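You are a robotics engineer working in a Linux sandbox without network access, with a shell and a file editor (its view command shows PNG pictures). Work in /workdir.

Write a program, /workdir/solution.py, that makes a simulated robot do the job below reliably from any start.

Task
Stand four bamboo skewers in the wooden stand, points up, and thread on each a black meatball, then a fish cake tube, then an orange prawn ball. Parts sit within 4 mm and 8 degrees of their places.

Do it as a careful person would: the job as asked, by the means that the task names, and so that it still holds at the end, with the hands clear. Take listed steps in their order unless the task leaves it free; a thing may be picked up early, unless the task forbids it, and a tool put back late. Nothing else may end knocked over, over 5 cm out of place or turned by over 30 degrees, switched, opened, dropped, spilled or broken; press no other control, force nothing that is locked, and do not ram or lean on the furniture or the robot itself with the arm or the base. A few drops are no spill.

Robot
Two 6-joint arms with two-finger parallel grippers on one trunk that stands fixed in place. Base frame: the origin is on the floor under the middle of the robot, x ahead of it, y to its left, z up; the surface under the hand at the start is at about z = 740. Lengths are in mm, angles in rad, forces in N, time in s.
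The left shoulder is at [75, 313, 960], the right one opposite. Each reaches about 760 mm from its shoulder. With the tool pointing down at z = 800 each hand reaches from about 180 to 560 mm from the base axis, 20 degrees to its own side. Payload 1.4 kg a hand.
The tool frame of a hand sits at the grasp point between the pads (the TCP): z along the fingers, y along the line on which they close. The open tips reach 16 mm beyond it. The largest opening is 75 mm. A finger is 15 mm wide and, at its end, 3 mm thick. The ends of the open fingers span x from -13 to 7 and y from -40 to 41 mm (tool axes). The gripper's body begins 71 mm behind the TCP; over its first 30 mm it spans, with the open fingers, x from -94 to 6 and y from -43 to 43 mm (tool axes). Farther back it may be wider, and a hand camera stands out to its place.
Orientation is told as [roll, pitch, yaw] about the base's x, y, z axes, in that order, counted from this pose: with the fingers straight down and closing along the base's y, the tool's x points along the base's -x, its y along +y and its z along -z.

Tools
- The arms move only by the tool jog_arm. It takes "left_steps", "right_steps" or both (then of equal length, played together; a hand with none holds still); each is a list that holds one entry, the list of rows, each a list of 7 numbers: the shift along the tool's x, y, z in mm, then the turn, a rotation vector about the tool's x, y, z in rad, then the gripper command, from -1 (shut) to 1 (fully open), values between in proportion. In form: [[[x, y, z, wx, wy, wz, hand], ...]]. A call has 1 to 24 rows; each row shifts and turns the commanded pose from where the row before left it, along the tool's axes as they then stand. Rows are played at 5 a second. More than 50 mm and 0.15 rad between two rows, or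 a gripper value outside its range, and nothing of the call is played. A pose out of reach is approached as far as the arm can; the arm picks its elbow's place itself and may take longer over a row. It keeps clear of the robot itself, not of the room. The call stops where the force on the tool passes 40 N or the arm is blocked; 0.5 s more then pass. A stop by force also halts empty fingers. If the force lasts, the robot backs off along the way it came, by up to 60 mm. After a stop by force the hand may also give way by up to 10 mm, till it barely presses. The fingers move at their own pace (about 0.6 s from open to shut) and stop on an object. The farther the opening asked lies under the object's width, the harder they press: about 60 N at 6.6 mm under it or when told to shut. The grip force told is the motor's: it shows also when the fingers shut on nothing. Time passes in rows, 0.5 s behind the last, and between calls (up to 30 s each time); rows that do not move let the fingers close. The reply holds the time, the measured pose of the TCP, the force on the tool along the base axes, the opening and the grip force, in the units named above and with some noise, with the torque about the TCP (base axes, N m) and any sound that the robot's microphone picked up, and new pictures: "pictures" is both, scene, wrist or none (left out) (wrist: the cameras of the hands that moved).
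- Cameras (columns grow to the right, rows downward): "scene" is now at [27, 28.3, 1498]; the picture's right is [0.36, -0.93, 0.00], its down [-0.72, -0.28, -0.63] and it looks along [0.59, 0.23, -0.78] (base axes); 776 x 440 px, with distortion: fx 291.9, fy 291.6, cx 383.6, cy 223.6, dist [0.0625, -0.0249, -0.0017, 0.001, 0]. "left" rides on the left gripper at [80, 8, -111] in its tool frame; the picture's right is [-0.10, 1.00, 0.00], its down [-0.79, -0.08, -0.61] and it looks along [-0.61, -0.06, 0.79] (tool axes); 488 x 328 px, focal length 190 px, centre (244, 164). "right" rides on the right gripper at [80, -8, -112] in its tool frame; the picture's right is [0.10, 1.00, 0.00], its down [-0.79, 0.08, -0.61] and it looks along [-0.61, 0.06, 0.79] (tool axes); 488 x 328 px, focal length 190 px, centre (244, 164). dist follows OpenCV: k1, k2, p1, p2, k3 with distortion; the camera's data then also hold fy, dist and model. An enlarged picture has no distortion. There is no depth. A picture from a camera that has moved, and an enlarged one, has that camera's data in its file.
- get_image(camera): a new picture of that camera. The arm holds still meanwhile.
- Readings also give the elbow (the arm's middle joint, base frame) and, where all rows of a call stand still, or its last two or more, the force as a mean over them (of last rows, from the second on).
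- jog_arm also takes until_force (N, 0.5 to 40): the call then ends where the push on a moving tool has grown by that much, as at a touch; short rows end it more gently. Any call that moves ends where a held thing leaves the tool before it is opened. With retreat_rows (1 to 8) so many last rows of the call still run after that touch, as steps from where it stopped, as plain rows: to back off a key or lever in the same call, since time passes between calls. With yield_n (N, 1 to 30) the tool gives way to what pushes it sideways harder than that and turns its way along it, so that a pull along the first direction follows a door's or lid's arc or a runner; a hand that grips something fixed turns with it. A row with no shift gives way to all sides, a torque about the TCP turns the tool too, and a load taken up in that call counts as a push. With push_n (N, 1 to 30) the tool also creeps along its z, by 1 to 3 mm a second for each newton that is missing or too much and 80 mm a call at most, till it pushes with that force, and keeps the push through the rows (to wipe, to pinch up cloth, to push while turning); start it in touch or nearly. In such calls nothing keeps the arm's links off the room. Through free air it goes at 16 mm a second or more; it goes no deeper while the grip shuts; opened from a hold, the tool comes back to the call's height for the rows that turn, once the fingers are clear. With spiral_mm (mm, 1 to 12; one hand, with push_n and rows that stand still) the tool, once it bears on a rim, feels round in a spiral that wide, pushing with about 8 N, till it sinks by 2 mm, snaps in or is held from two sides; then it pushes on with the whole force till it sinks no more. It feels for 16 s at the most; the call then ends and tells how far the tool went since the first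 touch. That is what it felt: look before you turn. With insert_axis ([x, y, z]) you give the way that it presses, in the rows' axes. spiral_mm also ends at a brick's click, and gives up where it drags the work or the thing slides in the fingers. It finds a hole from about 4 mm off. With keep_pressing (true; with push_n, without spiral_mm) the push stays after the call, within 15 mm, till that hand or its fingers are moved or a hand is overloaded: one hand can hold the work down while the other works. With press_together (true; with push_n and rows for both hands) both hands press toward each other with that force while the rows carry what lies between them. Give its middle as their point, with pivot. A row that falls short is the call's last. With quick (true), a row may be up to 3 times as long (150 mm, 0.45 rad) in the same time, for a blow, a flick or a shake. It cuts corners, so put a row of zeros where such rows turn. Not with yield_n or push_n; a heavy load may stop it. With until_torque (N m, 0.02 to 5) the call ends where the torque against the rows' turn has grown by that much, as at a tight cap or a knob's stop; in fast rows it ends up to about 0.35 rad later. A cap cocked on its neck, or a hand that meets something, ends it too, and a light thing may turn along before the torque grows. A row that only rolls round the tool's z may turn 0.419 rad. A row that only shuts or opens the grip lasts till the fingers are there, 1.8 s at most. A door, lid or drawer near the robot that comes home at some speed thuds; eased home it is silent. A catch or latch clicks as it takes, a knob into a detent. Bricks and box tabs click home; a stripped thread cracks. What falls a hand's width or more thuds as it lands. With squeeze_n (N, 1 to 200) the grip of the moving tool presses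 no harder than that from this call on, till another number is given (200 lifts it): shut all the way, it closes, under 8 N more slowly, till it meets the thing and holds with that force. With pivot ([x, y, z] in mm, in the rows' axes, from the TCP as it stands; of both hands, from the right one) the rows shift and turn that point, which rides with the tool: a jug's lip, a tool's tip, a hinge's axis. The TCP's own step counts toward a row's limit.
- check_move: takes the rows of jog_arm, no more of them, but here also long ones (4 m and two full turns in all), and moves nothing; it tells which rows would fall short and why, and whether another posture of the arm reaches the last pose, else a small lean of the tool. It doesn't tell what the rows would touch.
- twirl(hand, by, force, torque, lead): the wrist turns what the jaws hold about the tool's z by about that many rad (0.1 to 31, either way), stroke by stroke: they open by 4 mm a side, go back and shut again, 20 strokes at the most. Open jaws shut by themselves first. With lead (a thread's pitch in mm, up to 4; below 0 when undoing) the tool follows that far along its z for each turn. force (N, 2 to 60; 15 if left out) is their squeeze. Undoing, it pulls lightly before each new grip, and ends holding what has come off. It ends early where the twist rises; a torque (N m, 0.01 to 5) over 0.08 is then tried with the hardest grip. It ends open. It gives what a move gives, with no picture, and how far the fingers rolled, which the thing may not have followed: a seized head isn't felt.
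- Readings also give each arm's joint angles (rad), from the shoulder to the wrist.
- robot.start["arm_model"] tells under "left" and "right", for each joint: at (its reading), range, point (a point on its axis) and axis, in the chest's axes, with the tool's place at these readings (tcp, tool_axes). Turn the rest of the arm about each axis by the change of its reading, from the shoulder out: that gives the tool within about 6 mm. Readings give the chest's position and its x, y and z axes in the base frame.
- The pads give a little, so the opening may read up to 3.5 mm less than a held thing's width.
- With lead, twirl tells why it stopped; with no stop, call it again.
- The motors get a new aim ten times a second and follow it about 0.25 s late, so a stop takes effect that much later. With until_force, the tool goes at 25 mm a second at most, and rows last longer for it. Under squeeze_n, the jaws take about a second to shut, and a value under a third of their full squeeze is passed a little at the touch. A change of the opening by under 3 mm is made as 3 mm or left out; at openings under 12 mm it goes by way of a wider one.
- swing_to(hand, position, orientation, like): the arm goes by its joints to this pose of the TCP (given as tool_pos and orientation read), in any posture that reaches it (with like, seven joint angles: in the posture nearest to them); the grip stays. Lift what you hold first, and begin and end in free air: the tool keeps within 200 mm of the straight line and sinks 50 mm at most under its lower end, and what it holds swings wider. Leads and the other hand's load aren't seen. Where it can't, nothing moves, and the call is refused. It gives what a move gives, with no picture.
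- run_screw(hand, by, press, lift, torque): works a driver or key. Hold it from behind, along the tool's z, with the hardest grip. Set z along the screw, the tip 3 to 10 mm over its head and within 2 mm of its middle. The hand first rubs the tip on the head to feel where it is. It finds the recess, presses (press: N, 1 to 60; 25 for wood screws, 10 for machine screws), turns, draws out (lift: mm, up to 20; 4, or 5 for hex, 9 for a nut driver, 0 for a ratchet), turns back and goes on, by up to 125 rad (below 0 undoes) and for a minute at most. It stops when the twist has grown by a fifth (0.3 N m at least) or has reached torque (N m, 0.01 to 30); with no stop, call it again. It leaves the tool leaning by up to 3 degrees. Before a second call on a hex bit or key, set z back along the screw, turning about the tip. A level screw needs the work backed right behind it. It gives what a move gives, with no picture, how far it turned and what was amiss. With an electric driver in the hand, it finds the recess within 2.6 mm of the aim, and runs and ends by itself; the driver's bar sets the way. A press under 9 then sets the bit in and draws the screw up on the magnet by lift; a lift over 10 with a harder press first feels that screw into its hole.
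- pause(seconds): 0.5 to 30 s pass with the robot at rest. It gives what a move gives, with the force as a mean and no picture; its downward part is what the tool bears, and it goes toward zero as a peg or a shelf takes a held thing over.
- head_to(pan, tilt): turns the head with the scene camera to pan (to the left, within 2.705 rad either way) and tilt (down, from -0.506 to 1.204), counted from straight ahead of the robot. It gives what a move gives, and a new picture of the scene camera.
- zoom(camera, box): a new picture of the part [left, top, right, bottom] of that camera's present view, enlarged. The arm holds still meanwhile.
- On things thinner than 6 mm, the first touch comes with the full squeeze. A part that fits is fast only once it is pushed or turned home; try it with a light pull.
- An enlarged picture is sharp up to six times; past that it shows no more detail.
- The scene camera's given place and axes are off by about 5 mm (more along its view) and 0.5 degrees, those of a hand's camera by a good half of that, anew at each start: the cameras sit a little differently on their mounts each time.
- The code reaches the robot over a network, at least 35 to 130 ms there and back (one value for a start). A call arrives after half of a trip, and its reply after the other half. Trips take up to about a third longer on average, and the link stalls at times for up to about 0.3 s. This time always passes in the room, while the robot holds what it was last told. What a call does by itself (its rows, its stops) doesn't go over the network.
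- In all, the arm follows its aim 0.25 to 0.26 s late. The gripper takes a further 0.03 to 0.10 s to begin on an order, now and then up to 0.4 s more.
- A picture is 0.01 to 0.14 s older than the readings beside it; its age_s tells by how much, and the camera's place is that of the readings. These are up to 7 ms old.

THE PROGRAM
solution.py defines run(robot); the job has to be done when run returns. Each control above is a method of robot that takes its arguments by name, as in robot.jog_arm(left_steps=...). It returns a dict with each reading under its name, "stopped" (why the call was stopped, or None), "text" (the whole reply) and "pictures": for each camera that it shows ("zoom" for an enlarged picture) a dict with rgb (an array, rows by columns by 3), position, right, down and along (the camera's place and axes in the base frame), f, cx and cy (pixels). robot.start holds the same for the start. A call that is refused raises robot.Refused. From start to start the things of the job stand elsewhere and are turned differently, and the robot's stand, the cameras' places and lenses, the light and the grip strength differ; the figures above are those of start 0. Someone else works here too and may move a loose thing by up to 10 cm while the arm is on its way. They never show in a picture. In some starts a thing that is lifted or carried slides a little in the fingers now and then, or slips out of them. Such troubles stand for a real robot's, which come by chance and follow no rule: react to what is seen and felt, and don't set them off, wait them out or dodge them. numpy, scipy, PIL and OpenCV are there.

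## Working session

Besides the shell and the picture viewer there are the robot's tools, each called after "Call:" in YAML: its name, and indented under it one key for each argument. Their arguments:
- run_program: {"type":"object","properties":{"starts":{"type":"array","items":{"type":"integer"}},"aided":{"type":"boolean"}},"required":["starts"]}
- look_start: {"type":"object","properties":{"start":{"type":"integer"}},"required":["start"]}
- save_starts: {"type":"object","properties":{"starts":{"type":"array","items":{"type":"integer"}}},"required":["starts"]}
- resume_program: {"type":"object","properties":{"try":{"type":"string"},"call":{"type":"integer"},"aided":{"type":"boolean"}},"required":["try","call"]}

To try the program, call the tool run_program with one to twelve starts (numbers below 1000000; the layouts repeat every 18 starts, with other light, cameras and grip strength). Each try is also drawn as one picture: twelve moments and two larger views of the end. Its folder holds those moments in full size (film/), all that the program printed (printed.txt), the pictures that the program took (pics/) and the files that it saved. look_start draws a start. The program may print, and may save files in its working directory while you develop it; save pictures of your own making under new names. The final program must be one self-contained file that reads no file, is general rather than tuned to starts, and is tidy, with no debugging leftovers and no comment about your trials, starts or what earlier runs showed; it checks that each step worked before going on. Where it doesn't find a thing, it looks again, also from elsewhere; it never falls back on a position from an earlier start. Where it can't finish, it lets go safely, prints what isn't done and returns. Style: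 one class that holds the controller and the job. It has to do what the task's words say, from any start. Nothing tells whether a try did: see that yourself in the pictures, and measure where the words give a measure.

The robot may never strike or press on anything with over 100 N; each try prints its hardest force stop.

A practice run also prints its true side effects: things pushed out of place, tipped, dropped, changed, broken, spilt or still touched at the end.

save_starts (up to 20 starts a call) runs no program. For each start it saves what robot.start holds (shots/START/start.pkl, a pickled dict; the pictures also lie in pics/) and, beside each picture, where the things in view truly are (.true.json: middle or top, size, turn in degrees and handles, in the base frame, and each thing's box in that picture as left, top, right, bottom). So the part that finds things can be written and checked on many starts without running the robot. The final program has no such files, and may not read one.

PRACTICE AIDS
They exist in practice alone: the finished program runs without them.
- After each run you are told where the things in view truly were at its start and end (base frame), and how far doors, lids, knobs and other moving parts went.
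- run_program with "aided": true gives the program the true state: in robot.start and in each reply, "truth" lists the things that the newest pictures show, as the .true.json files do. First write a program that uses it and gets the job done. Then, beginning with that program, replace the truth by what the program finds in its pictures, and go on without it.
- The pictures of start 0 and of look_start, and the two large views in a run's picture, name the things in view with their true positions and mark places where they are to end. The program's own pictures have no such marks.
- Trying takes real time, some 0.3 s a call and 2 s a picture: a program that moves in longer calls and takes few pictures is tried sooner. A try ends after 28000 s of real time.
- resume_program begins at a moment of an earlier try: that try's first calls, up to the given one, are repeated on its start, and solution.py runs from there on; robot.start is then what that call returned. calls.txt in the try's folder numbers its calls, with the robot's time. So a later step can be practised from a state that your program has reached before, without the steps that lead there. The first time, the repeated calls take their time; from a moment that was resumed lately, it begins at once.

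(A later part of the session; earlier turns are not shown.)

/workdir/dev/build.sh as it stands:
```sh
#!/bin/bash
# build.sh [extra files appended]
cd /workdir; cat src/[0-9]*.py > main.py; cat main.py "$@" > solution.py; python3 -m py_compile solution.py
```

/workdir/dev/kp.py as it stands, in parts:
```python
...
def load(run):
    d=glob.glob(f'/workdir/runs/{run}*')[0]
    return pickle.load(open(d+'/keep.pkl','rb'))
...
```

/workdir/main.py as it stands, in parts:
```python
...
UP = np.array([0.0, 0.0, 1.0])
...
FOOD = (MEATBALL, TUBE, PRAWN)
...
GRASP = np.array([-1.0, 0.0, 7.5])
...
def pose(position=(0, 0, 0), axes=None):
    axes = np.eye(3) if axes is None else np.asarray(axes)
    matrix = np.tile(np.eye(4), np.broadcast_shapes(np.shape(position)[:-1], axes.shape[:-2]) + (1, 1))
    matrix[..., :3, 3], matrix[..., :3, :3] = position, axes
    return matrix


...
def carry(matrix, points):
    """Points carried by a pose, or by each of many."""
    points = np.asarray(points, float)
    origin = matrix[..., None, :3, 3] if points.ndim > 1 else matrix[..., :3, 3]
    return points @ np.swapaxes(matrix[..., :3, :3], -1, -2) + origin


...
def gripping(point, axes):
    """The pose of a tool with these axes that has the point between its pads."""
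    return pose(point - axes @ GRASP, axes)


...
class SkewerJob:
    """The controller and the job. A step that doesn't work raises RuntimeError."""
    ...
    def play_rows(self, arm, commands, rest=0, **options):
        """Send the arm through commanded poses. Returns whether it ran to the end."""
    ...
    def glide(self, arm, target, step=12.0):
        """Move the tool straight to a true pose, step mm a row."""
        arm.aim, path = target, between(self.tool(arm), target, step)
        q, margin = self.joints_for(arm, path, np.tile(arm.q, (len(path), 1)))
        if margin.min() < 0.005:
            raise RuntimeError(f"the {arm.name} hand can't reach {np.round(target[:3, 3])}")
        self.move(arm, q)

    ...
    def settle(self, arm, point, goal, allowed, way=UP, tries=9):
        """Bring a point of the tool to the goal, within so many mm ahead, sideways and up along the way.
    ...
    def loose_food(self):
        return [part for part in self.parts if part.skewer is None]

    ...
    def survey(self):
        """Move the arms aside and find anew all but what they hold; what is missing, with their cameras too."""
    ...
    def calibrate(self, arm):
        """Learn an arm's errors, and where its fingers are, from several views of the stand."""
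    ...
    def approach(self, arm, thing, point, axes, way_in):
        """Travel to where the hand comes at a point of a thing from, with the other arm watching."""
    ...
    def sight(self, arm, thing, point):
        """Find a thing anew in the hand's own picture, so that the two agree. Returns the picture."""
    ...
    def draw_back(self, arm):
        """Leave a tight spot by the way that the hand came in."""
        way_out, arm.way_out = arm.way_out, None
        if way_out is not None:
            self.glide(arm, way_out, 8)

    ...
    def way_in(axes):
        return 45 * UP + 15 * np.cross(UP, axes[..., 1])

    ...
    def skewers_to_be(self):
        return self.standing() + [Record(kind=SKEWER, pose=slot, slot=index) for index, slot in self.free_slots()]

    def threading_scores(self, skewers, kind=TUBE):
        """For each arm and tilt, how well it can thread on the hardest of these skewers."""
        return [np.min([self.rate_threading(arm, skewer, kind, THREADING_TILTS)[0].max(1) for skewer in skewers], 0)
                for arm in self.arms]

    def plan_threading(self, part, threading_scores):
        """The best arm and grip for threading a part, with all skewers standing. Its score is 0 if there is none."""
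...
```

```bash
cd /workdir && ls runs/*/grips.pkl; for f in runs/*/grips.pkl; do cat $(dirname $f)/printed.txt; done; python3 - <<'E'
import pickle,glob,numpy as np
for f in glob.glob('runs/*/grips.pkl'):
    D=pickle.load(open(f,'rb')); print(f,len(D))
    from collections import OrderedDict
    P=OrderedDict()
    for k,i,n,r in D: P.setdefault((k,i),[]).append((n,r))
    for (k,i),v in P.items():
        print(k,len(v))
        for n,r in v[-9:]: print('   ',n,r)
E
```

```text
runs/023_start0/grips.pkl
runs/023_start16/grips.pkl
meat left 0 ('A', [(39.1, 0.0, 0.8, False), (25.8, 0.0, 1.7, False), (24.3, 0.1, 0, False)]) 
meat left 16 ('A', [(39.1, 0.1, 1.0, False), (25.1, 0.0, 0.8, False), (25.1, 0.0, 0, False)]) ('D', [(39.1, 0.0, 1.0, False), (23.2, 0.0, 1.6, False), (23.2, 0.8, 0, False)])
meat left 19 ('D', [(39.5, 0.0, 1.0, False), (24.7, 1.7, 1.9, True), (25.1, 0.1, 0, False)]) ('C', [(30.0, 0.1, 1.0, False), (23.2, 2.4, 1.0, True), (23.6, 1.9, 0, False)])
meat left 0 ('A', [(39.1, 0.0, 0.8, False), (25.1, 0.0, 1.6, False), (25.1, 0.1, 0, False)]) ('C', [(30.0, 0.1, 1.0, False), (25.1, 0.1, 1.1, False), (25.1, 0.0, 0, False)])
fish left 50 ('C', [(25.1, 0.1, 1.0, False), (20.1, 0.1, 1.7, False), (20.1, 0.1, 0, False)]) ('B', [(38.8, 0.0, 1.1, False), (22.8, 0.0, 1.0, False), (20.5, 2.9, 1.3, False), (20.5, 2.7, 0, False)])
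fish left 59 ('D', [(38.8, 0.0, 0.8, False), (19.8, 0.1, 1.8, False), (19.8, 0.0, 0, False)]) ('C', [(25.5, 0.1, 0.8, False), (18.2, 3.7, 0.9, False), (15.6, 29.7, 0, False)])
fish left 10 ('C', [(25.5, 0.1, 0.8, False), (20.5, 0.1, 1.7, False), (20.5, 0.1, 0, False)]) ('B', [(39.1, 0.1, 1.0, False), (23.2, 0.1, 1.0, False), (20.5, 2.2, 0.8, False), (20.1, 1.5, 0, False)])
fish left 10 ('C', [(25.1, 0.0, 0.8, False), (14.1, 19.9, 0.8, False), (20.1, 0.0, 0, False)]) ('B', [(38.8, 0.1, 1.0, False), (22.8, 0.0, 1.0, False), (20.1, 1.2, 1.3, False), (20.1, 2.1, 0, False)])
meat right None  
meat right None  
meat left 4 ('A', [(39.6, 0.1, 1.0, False), (24.5, 0.1, 1.0, False), (24.5, 0.1, 0, False)]) ('D', [(38.6, 0.1, 0.9, False), (25.7, 0.6, 1.4, False), (20.4, 27.6, 0, False)])
fish right 14 ('C', [(25.2, 0.1, 0.8, False), (20.4, 0.1, 1.7, False), (20.4, 0.1, 0, False)]) ('B', [(38.6, 0.0, 1.0, False), (22.6, 0.1, 1.0, False), (20.2, 3.1, 1.3, False), (20.4, 4.7, 0, False)])
fish left 6 ('C', [(25.2, 0.0, 0.9, False), (20.4, 0.1, 2.1, False), (19.7, 0.1, 0, False)]) ('B', [(38.9, 0.0, 1.0, False), (22.8, 0.0, 0.9, False), (20.2, 1.4, 1.3, False), (20.2, 1.7, 0, False)])
fish left None  
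fish right 6 ('C', [(25.2, 0.2, 1.0, False), (20.4, 0.1, 1.6, False), (20.4, 0.0, 0, False)]) ('B', [(38.9, 0.0, 0.9, False), (23.0, 0.1, 1.0, False), (20.2, 1.2, 1.3, False), (20.2, 1.0, 0, False)])
runs/023_start0/grips.pkl 196
meatball 4
    A [(39.1, 0.0, 0.8, False), (25.8, 0.0, 1.7, False), (24.3, 0.1, 0, False)]
    B [(39.1, 0.0, 0.9, False), (27.4, 0.0, 1.1, False), (24.3, 0.1, 1.2, False), (24.3, 0.1, 0, False)]
    C [(29.3, 0.2, 1.0, False), (24.3, 0.2, 1.0, False), (24.3, 0.0, 0, False)]
    D [(39.1, 0.0, 1.2, False), (23.2, 0.1, 1.6, False), (23.2, 0.1, 0, False)]
meatball 20
    D [(38.8, 0.1, 1.0, False), (23.9, 1.3, 1.4, False), (23.9, 0.9, 0, False)]
    A [(39.1, 0.2, 1.0, False), (25.8, 0.1, 1.8, False), (25.1, 0.1, 0, False)]
    B [(39.1, 0.0, 1.0, False), (28.1, 0.0, 1.0, False), (25.1, 0.0, 1.3, False), (25.1, 0.1, 0, False)]
    C [(30.0, 0.1, 1.0, False), (25.1, 0.0, 1.0, False), (25.1, 0.1, 0, False)]
    D [(39.1, 0.0, 1.0, False), (23.2, 0.0, 1.6, False), (23.2, 0.8, 0, False)]
    A [(39.1, 0.1, 1.0, False), (25.1, 0.0, 0.8, False), (25.1, 0.0, 0, False)]
    B [(39.1, 0.1, 0.8, False), (28.1, 0.1, 1.0, False), (25.1, 0.0, 0.8, False), (25.1, 0.1, 0, False)]
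    C [(30.0, 0.0, 0.8, False), (25.1, 0.1, 1.0, False), (25.1, 0.1, 0, False)]
    D [(39.1, 0.2, 1.0, False), (23.9, 0.1, 1.6, False), (23.9, 0.0, 0, False)]
meatball 23
    C [(30.0, 0.1, 1.0, False), (23.6, 2.8, 1.0, True), (23.6, 2.3, 0, False)]
    D [(38.8, 0.0, 1.0, False), (25.8, 0.4, 1.4, False), (24.7, 1.9, 0, False)]
    A [(38.8, 0.0, 1.0, False), (25.1, 1.4, 1.1, True), (25.1, 1.6, 0, False)]
    B [(38.8, 0.1, 1.0, False), (27.7, 0.1, 1.0, False), (25.1, 0.8, 1.3, False), (25.1, 0.6, 0, False)]
    C [(30.0, 0.1, 1.0, False), (23.2, 2.4, 1.0, True), (23.6, 1.9, 0, False)]
    D [(39.5, 0.0, 1.0, False), (24.7, 1.7, 1.9, True), (25.1, 0.1, 0, False)]
    A [(39.1, 0.0, 1.0, False), (25.1, 0.0, 1.0, False), (25.1, 0.2, 0, False)]
    B [(39.1, 0.0, 1.0, False), (28.1, 0.0, 0.8, False), (25.1, 0.0, 0.8, False), (25.1, 0.0, 0, False)]
    C [(30.0, 0.1, 1.0, False), (25.1, 0.1, 1.1, False), (25.1, 0.0, 0, False)]
meatball 4
    A [(39.1, 0.0, 0.8, False), (25.1, 0.0, 1.6, False), (25.1, 0.1, 0, False)]
    B [(38.8, 0.1, 1.0, False), (27.7, 0.1, 1.0, False), (25.1, 0.0, 1.3, False), (25.1, 0.0, 0, False)]
    C [(30.0, 0.2, 0.8, False), (25.1, 0.0, 1.0, False), (25.1, 0.1, 0, False)]
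    D [(38.8, 0.0, 1.4, False), (22.8, 0.0, 1.6, False), (22.8, 0.1, 0, False)]
fish cake tube 54
    B [(39.1, 0.1, 1.0, False), (23.2, 0.0, 1.0, False), (20.1, 2.0, 0.8, False), (20.1, 1.8, 0, False)]
    C [(25.5, 0.1, 0.8, False), (18.2, 3.2, 0.8, False), (18.2, 3.2, 0, False)]
    D [(39.1, 0.2, 1.0, False), (18.6, 2.9, 2.0, False), (18.6, 2.5, 0, False)]
    A [(38.8, 0.0, 1.0, False), (20.1, 1.2, 1.0, False), (20.1, 2.7, 0, False)]
    B [(38.8, 0.0, 1.1, False), (22.8, 0.0, 1.0, False), (20.5, 2.9, 1.3, False), (20.5, 2.7, 0, False)]
    C [(25.1, 0.1, 1.0, False), (20.1, 0.1, 1.7, False), (20.1, 0.1, 0, False)]
    D [(39.1, 0.0, 1.0, False), (20.1, 0.1, 1.8, False), (20.1, 0.0, 0, False)]
    A [(39.1, 0.0, 1.0, False), (20.1, 0.0, 1.0, False), (20.1, 0.1, 0, False)]
    B [(39.1, 0.0, 1.0, False), (23.2, 0.0, 1.0, False), (20.1, 0.0, 1.3, False), (20.1, 0.0, 0, False)]
fish cake tube 63
    C [(25.5, 0.1, 0.8, False), (18.2, 3.6, 1.2, False), (18.2, 3.3, 0, False)]
    D [(39.1, 0.1, 1.0, False), (18.6, 2.1, 1.8, False), (18.6, 2.1, 0, False)]
    A [(38.8, 0.1, 1.0, False), (20.1, 2.0, 1.0, False), (20.1, 3.2, 0, False)]
    B [(38.8, 0.0, 1.0, False), (22.8, 0.0, 1.0, False), (20.1, 2.1, 0.8, False), (20.1, 1.8, 0, False)]
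    C [(25.5, 0.1, 0.8, False), (18.2, 3.7, 0.9, False), (15.6, 29.7, 0, False)]
    D [(38.8, 0.0, 0.8, False), (19.8, 0.1, 1.8, False), (19.8, 0.0, 0, False)]
    A [(38.8, 0.0, 1.0, False), (19.8, 0.0, 1.5, False), (19.8, 0.0, 0, False)]
    B [(38.8, 0.0, 1.0, False), (22.8, 0.0, 1.0, False), (19.8, 0.0, 1.5, False), (19.8, 0.1, 0, False)]
    C [(24.7, 0.1, 1.0, False), (19.8, 0.1, 1.0, False), (19.8, 0.1, 0, False)]
fish cake tube 14
    B [(39.1, 0.0, 1.0, False), (23.2, 0.1, 0.9, False), (20.5, 1.9, 1.3, False), (20.5, 2.4, 0, False)]
    C [(25.5, 0.1, 1.0, False), (18.2, 3.6, 1.1, False), (18.2, 3.2, 0, False)]
    D [(39.1, 0.0, 1.0, False), (18.6, 2.3, 2.0, False), (18.6, 2.9, 0, False)]
    A [(38.8, 0.1, 1.0, False), (20.1, 2.7, 1.0, False), (20.1, 1.6, 0, False)]
    B [(39.1, 0.1, 1.0, False), (23.2, 0.1, 1.0, False), (20.5, 2.2, 0.8, False), (20.1, 1.5, 0, False)]
    C [(25.5, 0.1, 0.8, False), (20.5, 0.1, 1.7, False), (20.5, 0.1, 0, False)]
    D [(39.5, 0.0, 1.0, False), (20.5, 0.0, 1.8, False), (20.5, 0.1, 0, False)]
    A [(39.5, 0.1, 1.0, False), (20.5, 0.1, 1.0, False), (20.5, 0.0, 0, False)]
    B [(39.5, 0.1, 1.0, False), (23.6, 0.0, 1.0, False), (20.5, 0.1, 1.4, False), (20.5, 0.0, 0, False)]
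fish cake tube 14
    B [(39.1, 0.0, 1.0, False), (23.2, 0.0, 1.0, False), (20.5, 2.9, 1.3, False), (20.5, 2.2, 0, False)]
    C [(24.7, 0.0, 1.0, False), (20.1, 2.8, 1.0, False), (20.1, 2.6, 0, False)]
    D [(39.1, 0.1, 1.0, False), (18.6, 3.4, 1.8, False), (18.6, 2.9, 0, False)]
    A [(38.8, 0.1, 1.2, False), (20.1, 2.9, 1.0, False), (20.1, 3.3, 0, False)]
    B [(38.8, 0.1, 1.0, False), (22.8, 0.0, 1.0, False), (20.1, 1.2, 1.3, False), (20.1, 2.1, 0, False)]
    C [(25.1, 0.0, 0.8, False), (14.1, 19.9, 0.8, False), (20.1, 0.0, 0, False)]
    D [(39.1, 0.1, 1.0, False), (18.2, 0.1, 1.8, False), (17.9, 0.1, 0, False)]
    A [(38.8, 0.1, 1.0, False), (19.8, 0.0, 1.0, False), (19.8, 0.0, 0, False)]
    B [(38.8, 0.0, 1.0, False), (22.8, 0.1, 1.0, False), (19.8, 0.2, 1.3, False), (19.8, 0.1, 0, False)]
runs/023_start16/grips.pkl 286
meatball 80
    D [(39.1, 0.1, 0.9, False), (23.5, 1.7, 1.6, False), (23.5, 0.9, 0, False)]
    A [(39.6, 0.1, 1.0, False), (24.7, 0.3, 1.0, True), (24.7, 0.5, 0, False)]
    B [(38.6, 0.0, 1.0, False), (27.6, 0.1, 1.0, False), (24.7, 0.9, 1.3, False), (24.7, 0.7, 0, False)]
    C [(29.8, 0.0, 1.0, False), (25.0, 0.9, 1.0, False), (25.0, 1.2, 0, False)]
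    D [(38.9, 0.0, 1.0, False), (23.3, 1.8, 1.8, False), (23.3, 1.6, 0, False)]
    A [(39.4, 0.1, 1.0, False), (24.5, 1.0, 1.0, False), (24.5, 1.4, 0, False)]
    B [(38.4, 0.1, 1.0, False), (27.6, 0.1, 1.0, False), (24.7, 1.5, 0.7, False), (24.7, 0.9, 0, False)]
    C [(29.8, 0.0, 0.8, False), (25.0, 1.5, 0.9, False), (25.0, 0.6, 0, False)]
    D [(38.9, 0.2, 1.0, False), (23.3, 2.1, 1.7, False), (23.3, 2.0, 0, False)]
meatball 80
    D [(38.9, 0.2, 1.0, False), (23.3, 1.8, 1.7, False), (23.3, 1.4, 0, False)]
    A [(39.4, 0.2, 1.0, False), (25.9, 0.1, 1.7, False), (25.2, 1.3, 0, False)]
    B [(39.1, 0.0, 0.9, False), (28.3, 0.0, 1.0, False), (25.4, 1.2, 1.3, False), (25.4, 1.6, 0, False)]
    C [(29.3, 0.1, 0.9, False), (24.7, 1.4, 1.0, False), (24.7, 1.4, 0, False)]
    D [(38.6, 0.0, 0.9, False), (25.9, 1.5, 1.4, False), (25.9, 1.8, 0, False)]
    A [(38.9, 0.0, 1.0, False), (25.0, 1.2, 1.0, False), (25.0, 1.3, 0, False)]
    B [(38.9, 0.1, 0.8, False), (28.1, 0.1, 1.0, False), (25.2, 1.0, 1.2, False), (25.2, 1.3, 0, False)]
    C [(30.2, 0.0, 1.0, False), (23.0, 1.6, 0.9, False), (25.0, 0.2, 0, False)]
    D [(38.9, 0.1, 0.9, False), (24.2, 1.3, 1.6, False), (24.2, 1.3, 0, False)]
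meatball 8
    A [(38.9, 0.0, 0.8, False), (25.2, 1.2, 0.9, False), (25.2, 1.0, 0, False)]
    B [(39.1, 0.1, 0.9, False), (28.3, 0.1, 0.8, False), (25.4, 0.4, 1.3, False), (25.4, 1.0, 0, False)]
    C [(29.3, 0.2, 0.8, False), (24.7, 1.5, 1.5, True), (24.7, 1.9, 0, False)]
    D [(38.6, 0.1, 0.9, False), (25.7, 0.6, 1.4, False), (20.4, 27.6, 0, False)]
    A [(39.6, 0.1, 1.0, False), (24.5, 0.1, 1.0, False), (24.5, 0.1, 0, False)]
    B [(39.6, 0.0, 0.9, False), (27.6, 0.1, 1.0, False), (24.5, 0.1, 0.8, False), (24.5, 0.2, 0, False)]
    C [(29.5, 0.1, 1.0, False), (24.5, 0.0, 0.9, False), (24.5, 0.1, 0, False)]
    D [(39.6, 0.0, 1.0, False), (24.5, 0.2, 1.4, False), (24.5, 0.1, 0, False)]
fish cake tube 18
    B [(38.4, 0.0, 1.0, False), (22.6, 0.1, 1.0, False), (20.2, 3.1, 1.2, False), (19.9, 3.4, 0, False)]
    C [(25.2, 0.1, 1.0, False), (20.4, 1.1, 1.0, False), (20.4, 1.6, 0, False)]
    D [(39.4, 0.0, 0.9, False), (19.2, 5.0, 1.8, False), (18.7, 2.9, 0, False)]
    A [(38.9, 0.0, 0.9, False), (20.4, 2.5, 1.0, False), (20.4, 3.7, 0, False)]
    B [(38.6, 0.0, 1.0, False), (22.6, 0.1, 1.0, False), (20.2, 3.1, 1.3, False), (20.4, 4.7, 0, False)]
    C [(25.2, 0.1, 0.8, False), (20.4, 0.1, 1.7, False), (20.4, 0.1, 0, False)]
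    D [(39.6, 0.1, 1.0, False), (20.4, 0.1, 1.8, False), (20.4, 0.0, 0, False)]
    A [(39.6, 0.2, 1.0, False), (20.4, 0.1, 1.0, False), (20.4, 0.0, 0, False)]
    B [(39.6, 0.0, 1.0, False), (23.5, 0.2, 0.9, False), (20.4, 0.1, 1.3, False), (20.4, 0.0, 0, False)]
fish cake tube 10
    B [(39.1, 0.0, 1.0, False), (23.3, 0.0, 1.0, False), (20.4, 1.0, 1.3, False), (20.4, 1.4, 0, False)]
    C [(25.4, 0.0, 0.9, False), (18.5, 3.1, 1.2, False), (18.5, 3.1, 0, False)]
    D [(39.4, 0.0, 1.0, False), (20.6, 1.2, 1.8, False), (20.6, 1.7, 0, False)]
    A [(38.6, 0.1, 1.0, False), (20.2, 2.9, 1.0, False), (20.2, 3.1, 0, False)]
    B [(38.9, 0.0, 1.0, False), (22.8, 0.0, 0.9, False), (20.2, 1.4, 1.3, False), (20.2, 1.7, 0, False)]
    C [(25.2, 0.0, 0.9, False), (20.4, 0.1, 2.1, False), (19.7, 0.1, 0, False)]
    D [(38.6, 0.0, 1.0, False), (19.7, 0.1, 1.7, False), (19.7, 0.0, 0, False)]
    A [(38.6, 0.1, 1.0, False), (19.7, 0.1, 0.9, False), (19.7, 0.1, 0, False)]
    B [(38.6, 0.2, 1.0, False), (22.6, 0.1, 0.9, False), (19.7, 0.0, 0.8, False), (19.7, 0.2, 0, False)]
fish cake tube 80
    D [(39.6, 0.0, 1.0, False), (19.2, 3.5, 2.0, False), (19.0, 2.6, 0, False)]
    A [(38.9, 0.1, 1.0, False), (20.2, 1.7, 1.0, False), (20.6, 3.7, 0, False)]
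    B [(38.6, 0.1, 1.0, False), (22.6, 0.0, 1.0, False), (20.2, 2.5, 1.3, False), (20.2, 3.0, 0, False)]
    C [(25.2, 0.0, 1.0, False), (18.2, 3.8, 1.1, False), (18.2, 3.9, 0, False)]
    D [(39.4, 0.0, 1.0, False), (20.9, 2.6, 1.9, False), (20.9, 3.1, 0, False)]
    A [(38.9, 0.1, 0.9, False), (20.4, 3.4, 1.0, False), (20.4, 3.5, 0, False)]
    B [(39.6, 0.0, 1.0, False), (23.5, 0.1, 1.0, False), (20.9, 2.7, 1.3, False), (20.9, 1.6, 0, False)]
    C [(25.0, 0.0, 1.0, False), (20.4, 2.9, 0.9, False), (20.4, 3.3, 0, False)]
    D [(39.6, 0.0, 1.0, False), (20.9, 2.6, 1.7, False), (20.9, 2.5, 0, False)]
fish cake tube 10
    B [(39.1, 0.0, 1.8, False), (23.3, 0.0, 1.0, False), (20.4, 0.9, 1.3, False), (20.4, 1.4, 0, False)]
    C [(25.4, 0.0, 1.0, False), (18.5, 3.3, 1.0, False), (18.5, 3.9, 0, False)]
    D [(38.4, 0.0, 0.9, False), (19.7, 1.3, 1.8, False), (19.7, 1.7, 0, False)]
    A [(38.9, 0.0, 1.0, False), (19.9, 1.4, 0.9, False), (19.9, 1.6, 0, False)]
    B [(38.9, 0.0, 0.9, False), (23.0, 0.1, 1.0, False), (20.2, 1.2, 1.3, False), (20.2, 1.0, 0, False)]
    C [(25.2, 0.2, 1.0, False), (20.4, 0.1, 1.6, False), (20.4, 0.0, 0, False)]
    D [(39.4, 0.1, 1.0, False), (20.4, 0.0, 1.7, False), (20.4, 0.0, 0, False)]
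    A [(39.4, 0.0, 1.0, False), (20.4, 0.0, 0.9, False), (20.4, 0.0, 0, False)]
    B [(39.4, 0.1, 1.0, False), (23.5, 0.0, 0.9, False), (20.4, 0.1, 1.4, False), (20.4, 0.0, 0, False)]
```

```bash
cd /workdir && cat > solution.py <<'E'
def run(robot):
    def g(w, **k):
        r = robot.jog_arm(right_steps=[[[0,0,0,0,0,0,2*w/75-1]]], **k)
        print(w, r['clock'], r['right_gripper_width'], r['right_finger_force'], r['stopped'])
        return r['right_gripper_width']
    w = robot.start['right_gripper_width']
    g(w - 1.7, squeeze_n=200)
    r = robot.pause(seconds=1.0); print(r['clock'], r['right_gripper_width'], r['right_finger_force'])
E
```

```text
(no output)
```

Call:
resume_program:
  try: "042_start94"
  call: 409

```text
start 94: the program ran to its end; ended at 517 s after 2 calls; force stops 0; side effects: sk black0 is still touched; picture: runs/045_start94/film.png
truly, at the start (base frame, mm): bamboo skewer middle [662.0, -220.0, 834.0], turned -90.0 degrees; pierced meatball middle [406.0, 128.0, 762.0], turned -129.0 degrees; fish cake tube middle [575.0, -101.0, 763.0], turned 49.0 degrees; pierced prawn ball middle [353.0, -186.0, 752.0], turned -43.0 degrees; bamboo skewer middle [662.0, -260.0, 834.0], turned -90.0 degrees; pierced meatball middle [379.0, 210.0, 753.0], turned -159.0 degrees; fish cake tube middle [556.0, 262.0, 763.0], turned 45.0 degrees; pierced prawn ball middle [491.0, -239.0, 762.0], turned 83.0 degrees; bamboo skewer middle [662.0, -300.0, 834.0], turned -90.0 degrees; pierced meatball middle [459.0, 268.0, 762.0], turned 18.0 degrees; fish cake tube middle [582.0, 50.0, 763.0], turned -88.0 degrees; pierced prawn ball middle [367.0, -272.0, 752.0], turned 95.0 degrees; bamboo skewer middle [662.0, -340.0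, 834.0], turned -90.0 degrees; pierced meatball middle [531.0, 184.0, 762.0], turned -121.0 degrees; fish cake tube middle [593.0, 304.0, 763.0], turned 148.0 degrees; pierced prawn ball middle [438.0, -205.0, 762.0], turned 10.0 degrees
truly, at the end (base frame, mm): pierced meatball middle [406.0, 128.0, 762.0], turned -128.0 degrees; fish cake tube middle [575.0, -101.0, 763.0], turned 49.0 degrees; pierced prawn ball middle [353.0, -186.0, 752.0], turned -43.0 degrees; fish cake tube middle [556.0, 262.0, 763.0], turned 45.0 degrees; pierced prawn ball middle [491.0, -239.0, 762.0], turned 83.0 degrees; pierced meatball middle [477.0, 34.0, 824.0], turned -9.0 degrees; fish cake tube middle [582.0, 50.0, 763.0], turned -88.0 degrees; pierced prawn ball middle [367.0, -272.0, 752.0], turned 95.0 degrees; bamboo skewer middle [477.0, 34.0, 836.0], turned -90.0 degrees; pierced prawn ball middle [438.0, -205.0, 762.0], turned 10.0 degrees; skewer stand middle [477.0, -40.0, 769.0], turned -90.0 degrees; white work board middle [552.0, -40.0, 763.0], turned -90.0 degrees; red t-shirt middle [343.0, 452.0, 784.0], its own corners (two of the hem, then the upper outer ends) [[351.0, 358.0, 743.0], [324.0, 462.0, 742.0], [471.0, 371.0, 752.0], [283.0, 383.0, 741.0]], the middle of its top edge [375.0, 562.0, 745.0], 12% lying open; skewer leaflet middle [822.0, -40.0, 873.0], turned -90.0 degrees
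25.2 515.4 24.6 1.4 None
517.1 24.6 1.9
```

```bash
cd /workdir && cat > dev/p5.py <<'E'

import pickle
def run(robot):
    j = SkewerJob(robot); j.survey(); j.calibrate(j.left); j.calibrate(j.right); D = []
    for number, part in enumerate([p for k in FOOD for p in j.loose_food() if p.kind is k]):
        try:
            plan = j.plan_threading(part, j.threading_scores(j.skewers_to_be()))
            if not plan.score: continue
            arm, axes = plan.arm, plan.axes; point = 1.5 * part.pose[2, :3]
            j.approach(arm, part, point, axes, j.way_in(axes)); j.sight(arm, part, point)
            j.glide(arm, gripping(carry(part.pose, point) + 3 * UP, axes)); j.sight(arm, part, point)
            j.settle(arm, GRASP, carry(part.pose, point), (2.0, 1.0, 2.0))
        except RuntimeError as e:
            print(e); j.draw_back(j.busy); continue
        t = part.kind.grip
        def g(w, **k):
            t0 = j.reply['clock']; arm.grip = 2 * w / 75 - 1; j.play_rows(arm, [], 1, squeeze_n=200)
            return round(w, 2), arm.width, j.reply[arm.name + '_finger_force'], round(j.reply['clock'] - t0, 1), bool(j.reply['stopped'])
        broke = None; weak = 0
        plan = [('esc', (0, 0.5, 1.0)[n % 3]) for n in range(30)] + [(d, 0.5) for d in (2.1, 2.3, 2.5, 2.7, 2.9) for _ in range(6)]
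        for n, (d, narrower) in enumerate(plan):
            r = [g(39)]; r += [g(t + 3 - narrower)]; w1 = arm.width
            if d == 'esc':
                for e in np.arange(1.0, 2.3, 0.2):
                    r += [g(w1 - e)]
                    if arm.width < w1 - 1: break
            else:
                r += [g(w1 - d)]
            D.append((part.kind.name, number, arm.name, d, narrower, r))
            weak = weak + 1 if r[-1][2] < 0.35 else 0
            if weak >= 3: broke = n - 2; break
        print(part.kind.name[:4], arm.name, broke, '' if broke is None else D[-3][3:])
        g(39); j.draw_back(arm)
        pickle.dump(D, open('grips.pkl', 'wb'))
E
dev/build.sh dev/p5.py
```

```text
(no output)
```

Call:
run_program:
  starts: [94,79]

```text
start 94: the program ran to its end; ended at 3153 s after 3135 calls; force stops 0; side effects: sk black0 broken; sk cake0 broken; sk prawn0 broken; sk cake1 broken; sk black2 broken; sk cake2 broken; picture: runs/046_start94/film.png
truly, at the start (base frame, mm): bamboo skewer middle [662.0, -220.0, 834.0], turned -90.0 degrees; pierced meatball middle [406.0, 128.0, 762.0], turned -129.0 degrees; fish cake tube middle [575.0, -101.0, 763.0], turned 49.0 degrees; pierced prawn ball middle [353.0, -186.0, 752.0], turned -43.0 degrees; bamboo skewer middle [662.0, -260.0, 834.0], turned -90.0 degrees; pierced meatball middle [379.0, 210.0, 753.0], turned -159.0 degrees; fish cake tube middle [556.0, 262.0, 763.0], turned 45.0 degrees; pierced prawn ball middle [491.0, -239.0, 762.0], turned 83.0 degrees; bamboo skewer middle [662.0, -300.0, 834.0], turned -90.0 degrees; pierced meatball middle [459.0, 268.0, 762.0], turned 18.0 degrees; fish cake tube middle [582.0, 50.0, 763.0], turned -88.0 degrees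; pierced prawn ball middle [367.0, -272.0, 752.0], turned 95.0 degrees; bamboo skewer middle [662.0, -340.0, 834.0], turned -90.0 degrees; pierced meatball middle [531.0, 184.0, 762.0], turned -121.0 degrees; fish cake tube middle [593.0, 304.0, 763.0], turned 148.0 degrees; pierced prawn ball middle [438.0, -205.0, 762.0], turned 10.0 degrees
truly, at the end (base frame, mm): bamboo skewer middle [662.0, -220.0, 834.0], turned -90.0 degrees; pierced meatball middle [406.0, 129.0, 762.0], turned -133.0 degrees; fish cake tube middle [574.0, -102.0, 763.0], turned 32.0 degrees; pierced prawn ball middle [353.0, -187.0, 752.0], turned -45.0 degrees; bamboo skewer middle [662.0, -260.0, 834.0], turned -90.0 degrees; pierced meatball middle [379.0, 210.0, 752.0], turned -162.0 degrees; fish cake tube middle [555.0, 261.0, 763.0], turned 32.0 degrees; pierced prawn ball middle [491.0, -237.0, 762.0], turned 80.0 degrees; bamboo skewer middle [662.0, -300.0, 834.0], turned -90.0 degrees; fish cake tube middle [582.0, 50.0, 763.0], turned -98.0 degrees; pierced prawn ball middle [368.0, -274.0, 752.0], turned 95.0 degrees; bamboo skewer middle [662.0, -340.0, 834.0], turned -90.0 degrees; pierced meatball middle [531.0, 183.0, 762.0], turned -122.0 degrees; fish cake tube middle [597.0, 303.0, 763.0], turned 145.0 degrees; pierced prawn ball middle [439.0, -205.0, 762.0], turned 15.0 degrees; skewer stand middle [477.0, -40.0, 769.0], turned -90.0 degrees
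meat left 24 ('esc', 0, [(39, 38.6, 0.1, 1.1, False), (27.5, 27.7, 0.0, 1.0, False), (np.float64(26.7), 27.7, 0.1, 0.9, False), (np.float64(26.5), 27.7, 0.1, 0.8, False), (np.float64(26.3), 27.7, 0.0, 0.9, False), (np.float64(26.1), 27.7, 0.0, 0.8, False), (np.float64(25.9), 27.7, 0.0, 0.9, False), (np.float64(25.7), 27.7, 0.0, 0.9, False), (np.float64(25.5), 27.7, 0.1, 0.8, False)])
meat left 5 ('esc', 1.0, [(39, 39.0, 0.0, 1.1, False), (26.5, 26.1, 0.8, 1.0, False), (np.float64(25.1), 24.6, 0.1, 1.8, False)])
meat left 5 ('esc', 1.0, [(39, 39.0, 0.1, 1.1, False), (26.5, 26.1, 0.7, 1.0, False), (np.float64(25.1), 25.4, 0.0, 1.4, False), (np.float64(24.9), 25.4, 0.1, 0.8, False), (np.float64(24.7), 25.4, 0.1, 0.9, False), (np.float64(24.5), 25.4, 0.1, 0.9, False), (np.float64(24.3), 25.4, 0.0, 0.8, False), (np.float64(24.1), 25.4, 0.1, 0.9, False), (np.float64(23.9), 25.4, 0.1, 0.8, False)])
fish left None 
fish right 54 (2.9, 0.5, [(39, 38.6, 0.0, 1.1, False), (22.5, 22.6, 0.2, 1.1, False), (19.7, 19.9, 0.0, 1.4, False)])
fish left None 
fish left 57 (2.9, 0.5, [(39, 39.4, 0.1, 1.0, False), (22.5, 22.2, 0.0, 1.5, False), (19.3, 18.7, 0.2, 1.4, False)])
praw right 55 (2.9, 0.5, [(39, 38.6, 0.1, 1.3, False), (28.3, 27.7, 0.0, 1.1, False), (24.8, 24.6, 0.2, 1.0, True)])
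praw right None 
praw right None 
praw right None

start 79: the program ran to its end; ended at 2547 s after 2551 calls; force stops 0; side effects: sk black0 broken; sk cake0 broken; sk prawn0 broken; sk black1 broken; sk cake1 broken; sk prawn1 broken; picture: runs/046_start79/film.png
truly, at the start (base frame, mm): bamboo skewer middle [662.0, -120.0, 834.0], turned -90.0 degrees; pierced meatball middle [414.0, 362.0, 762.0], turned 173.0 degrees; fish cake tube middle [664.0, 5.0, 763.0], turned -86.0 degrees; pierced prawn ball middle [479.0, -223.0, 762.0], turned -82.0 degrees; bamboo skewer middle [662.0, -160.0, 834.0], turned -90.0 degrees; pierced meatball middle [343.0, 122.0, 752.0], turned -86.0 degrees; pierced prawn ball middle [346.0, -19.0, 752.0], turned 18.0 degrees; bamboo skewer middle [662.0, -200.0, 834.0], turned -90.0 degrees; pierced meatball middle [379.0, 282.0, 752.0], turned 159.0 degrees; fish cake tube middle [617.0, 265.0, 763.0], turned -7.0 degrees; pierced prawn ball middle [376.0, -91.0, 752.0], turned 89.0 degrees; bamboo skewer middle [662.0, -240.0, 834.0], turned -90.0 degrees; pierced meatball middle [501.0, 397.0, 762.0], turned 98.0 degrees; fish cake tube middle [642.0, 363.0, 763.0], turned -52.0 degrees; pierced prawn ball middle [367.0, -185.0, 752.0], turned -105.0 degrees; skewer stand middle [477.0, 60.0, 769.0], turned -90.0 degrees
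truly, at the end (base frame, mm): bamboo skewer middle [662.0, -120.0, 834.0], turned -90.0 degrees; pierced meatball middle [414.0, 361.0, 762.0], turned 173.0 degrees; fish cake tube middle [667.0, 7.0, 763.0], turned -85.0 degrees; pierced prawn ball middle [480.0, -224.0, 762.0], turned -82.0 degrees; bamboo skewer middle [662.0, -160.0, 834.0], turned -90.0 degrees; pierced meatball middle [343.0, 122.0, 752.0], turned -86.0 degrees; fish cake tube middle [548.0, 294.0, 763.0], turned -1.0 degrees; pierced prawn ball middle [344.0, -21.0, 752.0], turned 16.0 degrees; bamboo skewer middle [662.0, -200.0, 834.0], turned -90.0 degrees; pierced meatball middle [379.0, 282.0, 752.0], turned 159.0 degrees; fish cake tube middle [617.0, 268.0, 763.0], turned -4.0 degrees; pierced prawn ball middle [379.0, -88.0, 752.0], turned 88.0 degrees; bamboo skewer middle [662.0, -240.0, 834.0], turned -90.0 degrees; pierced meatball middle [501.0, 397.0, 762.0], turned 96.0 degrees; fish cake tube middle [642.0, 365.0, 763.0], turned -62.0 degrees; pierced prawn ball middle [368.0, -185.0, 752.0], turned -105.0 degrees
meat left 1 ('esc', 0.5, [(39, 39.2, 0.0, 1.0, False), (27.0, 27.3, 0.2, 5.7, False), (np.float64(26.3), 26.0, 0.0, 1.4, False)])
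meat left 2 ('esc', 1.0, [(39, 39.4, 0.0, 1.1, False), (26.5, 26.4, 0.4, 1.0, False), (np.float64(25.4), 25.7, 0.1, 1.5, False), (np.float64(25.2), 25.7, 0.0, 0.9, False), (np.float64(25.0), 25.7, 0.0, 0.8, False), (np.float64(24.8), 25.7, 0.0, 0.9, False), (np.float64(24.6), 25.7, 0.0, 0.8, False), (np.float64(24.4), 25.7, 0.1, 0.8, False), (np.float64(24.2), 25.7, 0.1, 0.9, False)])
meat left 5 ('esc', 1.0, [(39, 39.2, 0.1, 1.0, False), (26.5, 26.2, 0.9, 1.1, False), (np.float64(25.2), 24.9, 0.1, 1.5, False)])
fish left 2 ('esc', 1.0, [(39, 38.5, 0.2, 1.0, False), (22.0, 21.8, 0.5, 1.1, False), (np.float64(20.8), 21.1, 0.1, 1.3, False), (np.float64(20.6), 21.1, 0.1, 0.8, False), (np.float64(20.4), 21.1, 0.0, 0.9, False), (np.float64(20.2), 21.1, 0.1, 0.8, False), (np.float64(20.0), 21.1, 0.0, 0.8, False), (np.float64(19.8), 21.1, 0.1, 0.9, False), (np.float64(19.6), 21.1, 0.0, 0.8, False)])
fish left 54 (2.9, 0.5, [(39, 38.9, 0.1, 1.1, False), (22.5, 22.0, 0.1, 1.0, False), (19.1, 19.6, 0.1, 1.4, False)])
fish left 52 (2.7, 0.5, [(39, 39.2, 0.0, 1.0, False), (22.5, 22.0, 0.1, 0.9, False), (19.3, 18.9, 0.1, 1.4, False)])
fish left 55 (2.9, 0.5, [(39, 39.2, 0.1, 1.0, False), (22.5, 22.2, 0.1, 1.1, False), (19.3, 18.9, 0.1, 1.6, True)])
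praw left None 
praw right 52 (2.7, 0.5, [(39, 38.7, 0.1, 1.0, False), (28.3, 28.6, 0.0, 1.1, False), (25.9, 26.4, 0.1, 1.4, False)])
praw right 53 (2.7, 0.5, [(39, 38.7, 0.0, 1.0, False), (28.3, 27.7, 0.2, 1.1, False), (25.0, 24.9, 0.1, 0.8, False)])
praw right 54 (2.9, 0.5, [(39, 38.9, 0.1, 1.0, False), (28.3, 27.9, 0.1, 1.0, False), (25.0, 25.1, 0.0, 1.4, True)])
```

```bash
cd /workdir && dev/build.sh && python3 - <<'E'
import pickle,glob,numpy as np
from collections import OrderedDict
for f in sorted(glob.glob('runs/046*/grips.pkl')):
    D=pickle.load(open(f,'rb')); print(f,len(D))
    P=OrderedDict()
    for k,i,a,d,nar,r in D: P.setdefault((k,i,a),[]).append((d,nar,r))
    for key,v in list(P.items()):
        if key[0]!='meatball' and key[1] not in (4,8): continue
        print(key,len(v))
        for d,nar,r in v[:9]: print('   ',d,nar,' '.join('%.1f>%.1f/%.1f(%.1f)'%x[:4] for x in r[1:5]), '...%.1f>%.1f/%.1f'%r[-1][:3] if len(r)>5 else '')
E
```

```text
runs/046_start79/grips.pkl 420
('meatball', 0, 'left') 4
    esc 0 27.5>27.9/0.1(1.0) 26.9>27.9/0.0(0.9) 26.7>27.9/0.0(0.8) 26.5>27.9/0.1(0.9) ...26.1>25.3/1.3
    esc 0.5 27.0>27.3/0.2(5.7) 26.3>26.0/0.0(1.4) 
    esc 1.0 26.5>26.8/0.1(1.0) 25.8>26.8/0.0(0.8) 25.6>26.8/0.0(0.9) 25.4>26.8/0.1(0.8) ...24.8>24.0/0.0
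    esc 0 27.5>27.9/0.1(1.1) 26.9>27.9/0.0(0.8) 26.7>27.9/0.0(0.8) 26.5>27.9/0.1(0.9) ...26.1>24.9/0.1
('meatball', 1, 'left') 5
    esc 0 27.5>27.9/0.1(1.0) 26.9>27.9/0.0(0.9) 26.7>27.9/0.0(0.8) 26.5>27.9/0.0(0.9) ...26.1>25.1/1.1
    esc 0.5 27.0>27.3/1.2(0.9) 26.3>25.3/0.9(1.0) 
    esc 1.0 26.5>26.4/0.4(1.0) 25.4>25.7/0.1(1.5) 25.2>25.7/0.0(0.9) 25.0>25.7/0.0(0.8) ...24.2>25.7/0.1
    esc 0 27.5>27.7/0.0(1.2) 26.7>27.7/0.0(0.8) 26.5>27.7/0.1(0.8) 26.3>27.7/0.1(0.9) ...25.9>24.9/0.1
    esc 0.5 27.0>26.8/0.1(1.3) 25.8>26.8/0.2(0.8) 25.6>26.8/0.1(0.9) 25.4>26.8/0.1(0.8) ...24.8>23.8/0.1
('meatball', 2, 'left') 8
    esc 0 27.5>27.7/0.0(0.8) 26.7>27.7/0.1(0.9) 26.5>27.7/0.0(0.8) 26.3>27.7/0.0(0.8) ...25.9>25.1/1.2
    esc 0.5 27.0>27.3/0.6(1.1) 26.3>26.6/1.2(1.5) 26.1>26.6/0.4(0.9) 25.9>24.9/1.9(1.0) 
    esc 1.0 26.5>27.5/0.1(1.8) 26.5>27.5/0.0(0.8) 26.3>27.5/0.1(0.9) 26.1>27.5/0.1(0.8) ...25.5>24.6/1.6
    esc 0 27.5>27.7/0.0(1.0) 26.7>27.7/0.0(0.8) 26.5>27.7/0.0(0.9) 26.3>27.7/0.0(0.9) ...25.9>24.9/1.6
    esc 0.5 27.0>27.1/0.5(1.0) 26.1>25.1/1.3(1.6) 
    esc 1.0 26.5>26.2/0.9(1.1) 25.2>24.9/0.1(1.5) 
    esc 0 27.5>27.9/0.0(1.0) 26.9>27.9/0.1(0.9) 26.7>27.9/0.0(0.8) 26.5>27.9/0.0(0.9) ...25.7>27.9/0.0
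    esc 0.5 27.0>26.8/0.0(1.1) 25.8>26.8/0.0(0.8) 25.6>26.8/0.0(0.8) 25.4>26.8/0.1(0.9) ...24.8>24.0/0.0
('fish cake tube', 4, 'left') 5
    esc 0 23.0>22.9/0.0(1.0) 21.9>22.9/0.0(0.9) 21.7>22.9/0.0(0.8) 21.5>22.9/0.1(0.9) ...21.1>20.2/1.6
    esc 0.5 22.5>22.2/0.0(1.0) 21.2>22.2/0.1(0.8) 21.0>22.2/0.2(0.9) 20.8>22.2/0.1(0.8) ...20.0>19.6/2.0
    esc 1.0 22.0>21.8/0.5(1.1) 20.8>21.1/0.1(1.3) 20.6>21.1/0.1(0.8) 20.4>21.1/0.0(0.9) ...19.6>21.1/0.0
    esc 0 23.0>23.1/0.0(1.0) 22.1>23.1/0.0(0.8) 21.9>23.1/0.0(0.9) 21.7>23.1/0.0(0.8) ...21.3>20.2/0.1
    esc 0.5 22.5>22.2/0.0(1.1) 21.2>22.2/0.0(0.8) 21.0>22.2/0.1(0.9) 20.8>22.2/0.1(0.8) ...20.4>19.1/0.0
('prawn ball', 8, 'left') 60
    esc 0 28.8>28.8/0.0(1.3) 27.8>28.8/0.1(0.8) 27.6>28.8/0.0(0.9) 27.4>28.8/0.1(0.8) ...27.0>26.2/1.6
    esc 0.5 28.3>28.2/0.0(0.9) 27.2>28.2/0.2(0.9) 27.0>28.2/0.0(0.8) 26.8>28.2/0.1(0.9) ...26.0>25.7/3.2
    esc 1.0 27.8>27.7/0.0(1.0) 26.7>27.7/0.0(0.9) 26.5>27.7/0.0(0.8) 26.3>27.7/0.1(1.0) ...25.9>25.3/4.3
    esc 0 28.8>28.4/0.1(1.3) 27.4>28.4/0.0(0.8) 27.2>28.4/0.1(0.8) 27.0>28.4/0.0(0.9) ...26.2>25.7/2.3
    esc 0.5 28.3>27.7/0.0(1.1) 26.7>27.7/0.1(0.8) 26.5>27.7/0.1(0.8) 26.3>27.7/0.1(0.9) ...25.9>25.5/4.2
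    esc 1.0 27.8>27.5/0.1(1.1) 26.5>27.5/0.0(0.8) 26.3>27.5/0.0(0.8) 26.1>27.5/0.1(0.9) ...25.5>25.3/4.6
    esc 0 28.8>29.3/0.0(0.9) 28.3>29.3/0.1(0.8) 28.1>29.3/0.0(0.9) 27.9>29.3/0.0(0.8) ...27.1>26.4/1.1
    esc 0.5 28.3>28.4/0.0(1.2) 27.4>28.4/0.0(0.8) 27.2>28.4/0.1(0.9) 27.0>28.4/0.0(0.8) ...26.2>25.7/2.1
    esc 1.0 27.8>27.7/0.1(1.0) 26.7>27.7/0.0(0.9) 26.5>27.7/0.0(0.9) 26.3>27.7/0.1(0.8) ...25.9>25.3/3.5
runs/046_start94/grips.pkl 518
('meatball', 0, 'left') 27
    esc 0 27.5>28.1/0.0(1.1) 27.1>28.1/0.1(0.8) 26.9>28.1/0.0(0.9) 26.7>28.1/0.1(0.9) ...25.9>25.4/1.6
    esc 0.5 27.0>27.3/0.0(0.9) 26.3>26.5/0.1(1.6) 26.1>26.5/0.1(0.8) 25.9>26.5/0.0(0.9) ...25.1>26.5/0.0
    esc 1.0 26.5>26.5/0.2(1.0) 25.5>26.5/0.0(0.9) 25.3>26.5/0.1(0.9) 25.1>26.5/0.1(0.8) ...24.3>23.4/0.9
    esc 0 27.5>27.7/0.0(1.1) 26.7>27.7/0.0(0.8) 26.5>27.7/0.0(0.9) 26.3>27.7/0.1(0.8) ...25.5>27.7/0.0
    esc 0.5 27.0>27.7/0.1(1.0) 26.7>27.7/0.0(0.9) 26.5>27.7/0.1(0.8) 26.3>27.7/0.1(0.9) ...25.5>24.6/0.1
    esc 1.0 26.5>26.5/0.1(1.0) 25.5>26.5/0.1(0.9) 25.3>26.5/0.1(0.8) 25.1>26.5/0.0(0.9) ...24.7>23.8/0.8
    esc 0 27.5>27.7/0.0(1.1) 26.7>27.7/0.2(0.8) 26.5>27.7/0.1(0.9) 26.3>27.7/0.1(0.8) ...25.5>27.7/0.1
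    esc 0.5 27.0>26.5/0.1(1.0) 25.5>26.5/0.1(0.9) 25.3>26.5/0.0(0.8) 25.1>26.5/0.1(0.9) ...24.7>23.8/0.5
    esc 1.0 26.5>26.5/0.1(1.0) 25.5>26.5/0.1(0.8) 25.3>26.5/0.0(0.9) 25.1>26.5/0.1(0.8) ...24.7>23.8/0.7
('meatball', 1, 'left') 8
    esc 0 27.5>27.7/0.0(1.1) 26.7>27.7/0.1(0.8) 26.5>27.7/0.1(0.9) 26.3>27.7/0.1(0.8) ...25.9>25.0/0.5
    esc 0.5 27.0>26.9/0.0(1.1) 25.9>26.9/0.0(0.8) 25.7>26.9/0.0(0.9) 25.5>26.9/0.1(0.8) ...24.9>24.2/1.5
    esc 1.0 26.5>26.1/0.1(1.0) 25.1>26.1/0.2(0.9) 24.9>26.1/0.0(0.9) 24.7>26.1/0.0(0.8) ...24.3>23.8/2.5
    esc 0 27.5>27.7/0.1(1.1) 26.7>27.7/0.0(0.8) 26.5>27.7/0.0(0.9) 26.3>27.7/0.0(0.8) ...25.5>27.7/0.2
    esc 0.5 27.0>26.5/0.0(1.1) 25.5>26.5/0.0(0.8) 25.3>26.5/0.1(0.9) 25.1>26.5/0.0(0.9) ...24.7>24.2/2.0
    esc 1.0 26.5>26.1/0.8(1.0) 25.1>24.6/0.1(1.8) 
    esc 0 27.5>27.7/0.0(1.0) 26.7>27.7/0.0(0.9) 26.5>27.7/0.1(0.8) 26.3>27.7/0.1(1.0) ...25.9>24.6/0.1
    esc 0.5 27.0>26.5/0.1(1.0) 25.5>26.5/0.1(0.9) 25.3>26.5/0.1(0.9) 25.1>26.5/0.1(0.8) ...24.7>23.8/0.0
('meatball', 2, 'left') 8
    esc 0 27.5>27.7/0.1(1.0) 26.7>27.7/0.0(0.9) 26.5>27.7/0.1(0.9) 26.3>27.7/0.1(0.8) ...25.9>25.0/1.1
    esc 0.5 27.0>26.9/0.1(1.4) 25.9>26.9/0.1(0.9) 25.7>26.9/0.1(0.8) 25.5>26.9/0.1(0.9) ...24.9>24.2/1.7
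    esc 1.0 26.5>26.5/0.3(1.1) 25.5>24.6/1.5(1.0) 
    esc 0 27.5>27.7/0.1(1.1) 26.7>27.7/0.0(0.8) 26.5>27.7/0.1(0.9) 26.3>27.7/0.2(0.8) ...25.5>27.7/0.0
    esc 0.5 27.0>26.5/0.0(1.1) 25.5>26.5/0.1(0.8) 25.3>26.5/0.0(0.9) 25.1>26.5/0.1(0.8) ...24.7>24.2/1.8
    esc 1.0 26.5>26.1/0.7(1.0) 25.1>25.4/0.0(1.4) 24.9>25.4/0.1(0.8) 24.7>25.4/0.1(0.9) ...23.9>25.4/0.1
    esc 0 27.5>27.3/0.1(1.1) 26.3>27.3/0.0(0.8) 26.1>27.3/0.1(0.9) 25.9>27.3/0.0(0.8) ...25.3>24.2/0.1
    esc 0.5 27.0>27.3/0.0(1.1) 26.3>27.3/0.0(0.8) 26.1>27.3/0.0(0.9) 25.9>27.3/0.0(0.8) ...25.3>24.2/0.1
('fish cake tube', 4, 'left') 60
    esc 0 23.0>23.4/0.1(1.1) 22.4>23.4/0.0(0.9) 22.2>23.4/0.1(0.8) 22.0>23.4/0.0(0.9) ...21.2>20.7/1.2
    esc 0.5 22.5>22.6/0.0(1.1) 21.6>22.6/0.2(0.8) 21.4>22.6/0.1(0.9) 21.2>22.6/0.0(0.9) ...20.4>19.9/2.0
    esc 1.0 22.0>21.8/0.1(1.1) 20.8>20.7/2.1(1.6) 
    esc 0 23.0>22.6/0.0(1.1) 21.6>22.6/0.0(0.9) 21.4>22.6/0.0(0.8) 21.2>22.6/0.1(0.9) ...20.8>19.9/1.6
    esc 0.5 22.5>23.0/0.0(1.1) 22.0>23.0/0.1(0.8) 21.8>23.0/0.0(0.9) 21.6>23.0/0.0(0.9) ...20.8>20.3/1.2
    esc 1.0 22.0>22.2/0.0(1.0) 21.2>22.2/0.1(0.9) 21.0>22.2/0.0(0.8) 20.8>22.2/0.1(0.9) ...20.4>19.9/3.3
    esc 0 23.0>22.6/0.0(1.1) 21.6>22.6/0.0(0.9) 21.4>22.6/0.0(0.8) 21.2>22.6/0.1(0.8) ...20.8>20.3/2.1
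    esc 0.5 22.5>22.2/0.1(1.1) 21.2>22.2/0.1(0.8) 21.0>22.2/0.0(0.9) 20.8>22.2/0.0(0.8) ...20.0>19.9/3.9
    esc 1.0 22.0>21.4/0.0(1.1) 20.4>21.4/0.0(0.9) 20.2>21.4/0.2(0.8) 20.0>21.4/0.1(0.8) ...19.6>19.1/3.5
('prawn ball', 8, 'right') 58
    esc 0 28.8>28.9/0.1(0.9) 27.9>28.9/0.0(0.8) 27.7>28.9/0.1(0.9) 27.5>28.9/0.0(0.9) ...26.7>26.1/1.6
    esc 0.5 28.3>28.1/0.2(1.1) 27.1>28.1/0.0(0.8) 26.9>28.1/0.1(0.9) 26.7>28.1/0.0(0.9) ...26.3>25.7/2.6
    esc 1.0 27.8>27.7/0.1(1.0) 26.7>27.7/0.1(0.9) 26.5>27.7/0.0(0.8) 26.3>27.7/0.0(0.9) ...25.9>25.4/3.8
    esc 0 28.8>28.5/0.0(0.8) 27.5>28.5/0.1(0.9) 27.3>28.5/0.0(0.8) 27.1>28.5/0.0(0.9) ...26.3>25.7/2.2
    esc 0.5 28.3>28.1/0.1(1.0) 27.1>28.1/0.1(0.9) 26.9>28.1/0.1(0.9) 26.7>28.1/0.2(0.8) ...25.9>25.4/2.9
    esc 1.0 27.8>27.7/0.1(1.1) 26.7>27.7/0.1(0.9) 26.5>27.7/0.1(0.8) 26.3>27.7/0.1(0.9) ...25.5>27.7/0.0
    esc 0 28.8>28.5/0.0(1.0) 27.5>28.5/0.1(0.9) 27.3>28.5/0.0(0.8) 27.1>28.5/0.0(0.9) ...26.3>25.7/1.7
    esc 0.5 28.3>28.1/0.0(0.8) 27.1>28.1/0.1(0.9) 26.9>28.1/0.1(0.8) 26.7>28.1/0.1(0.9) ...25.9>25.4/3.5
    esc 1.0 27.8>27.7/0.1(1.0) 26.7>27.7/0.0(0.9) 26.5>27.7/0.1(0.8) 26.3>27.7/0.0(0.9) ...25.5>27.7/0.0
```

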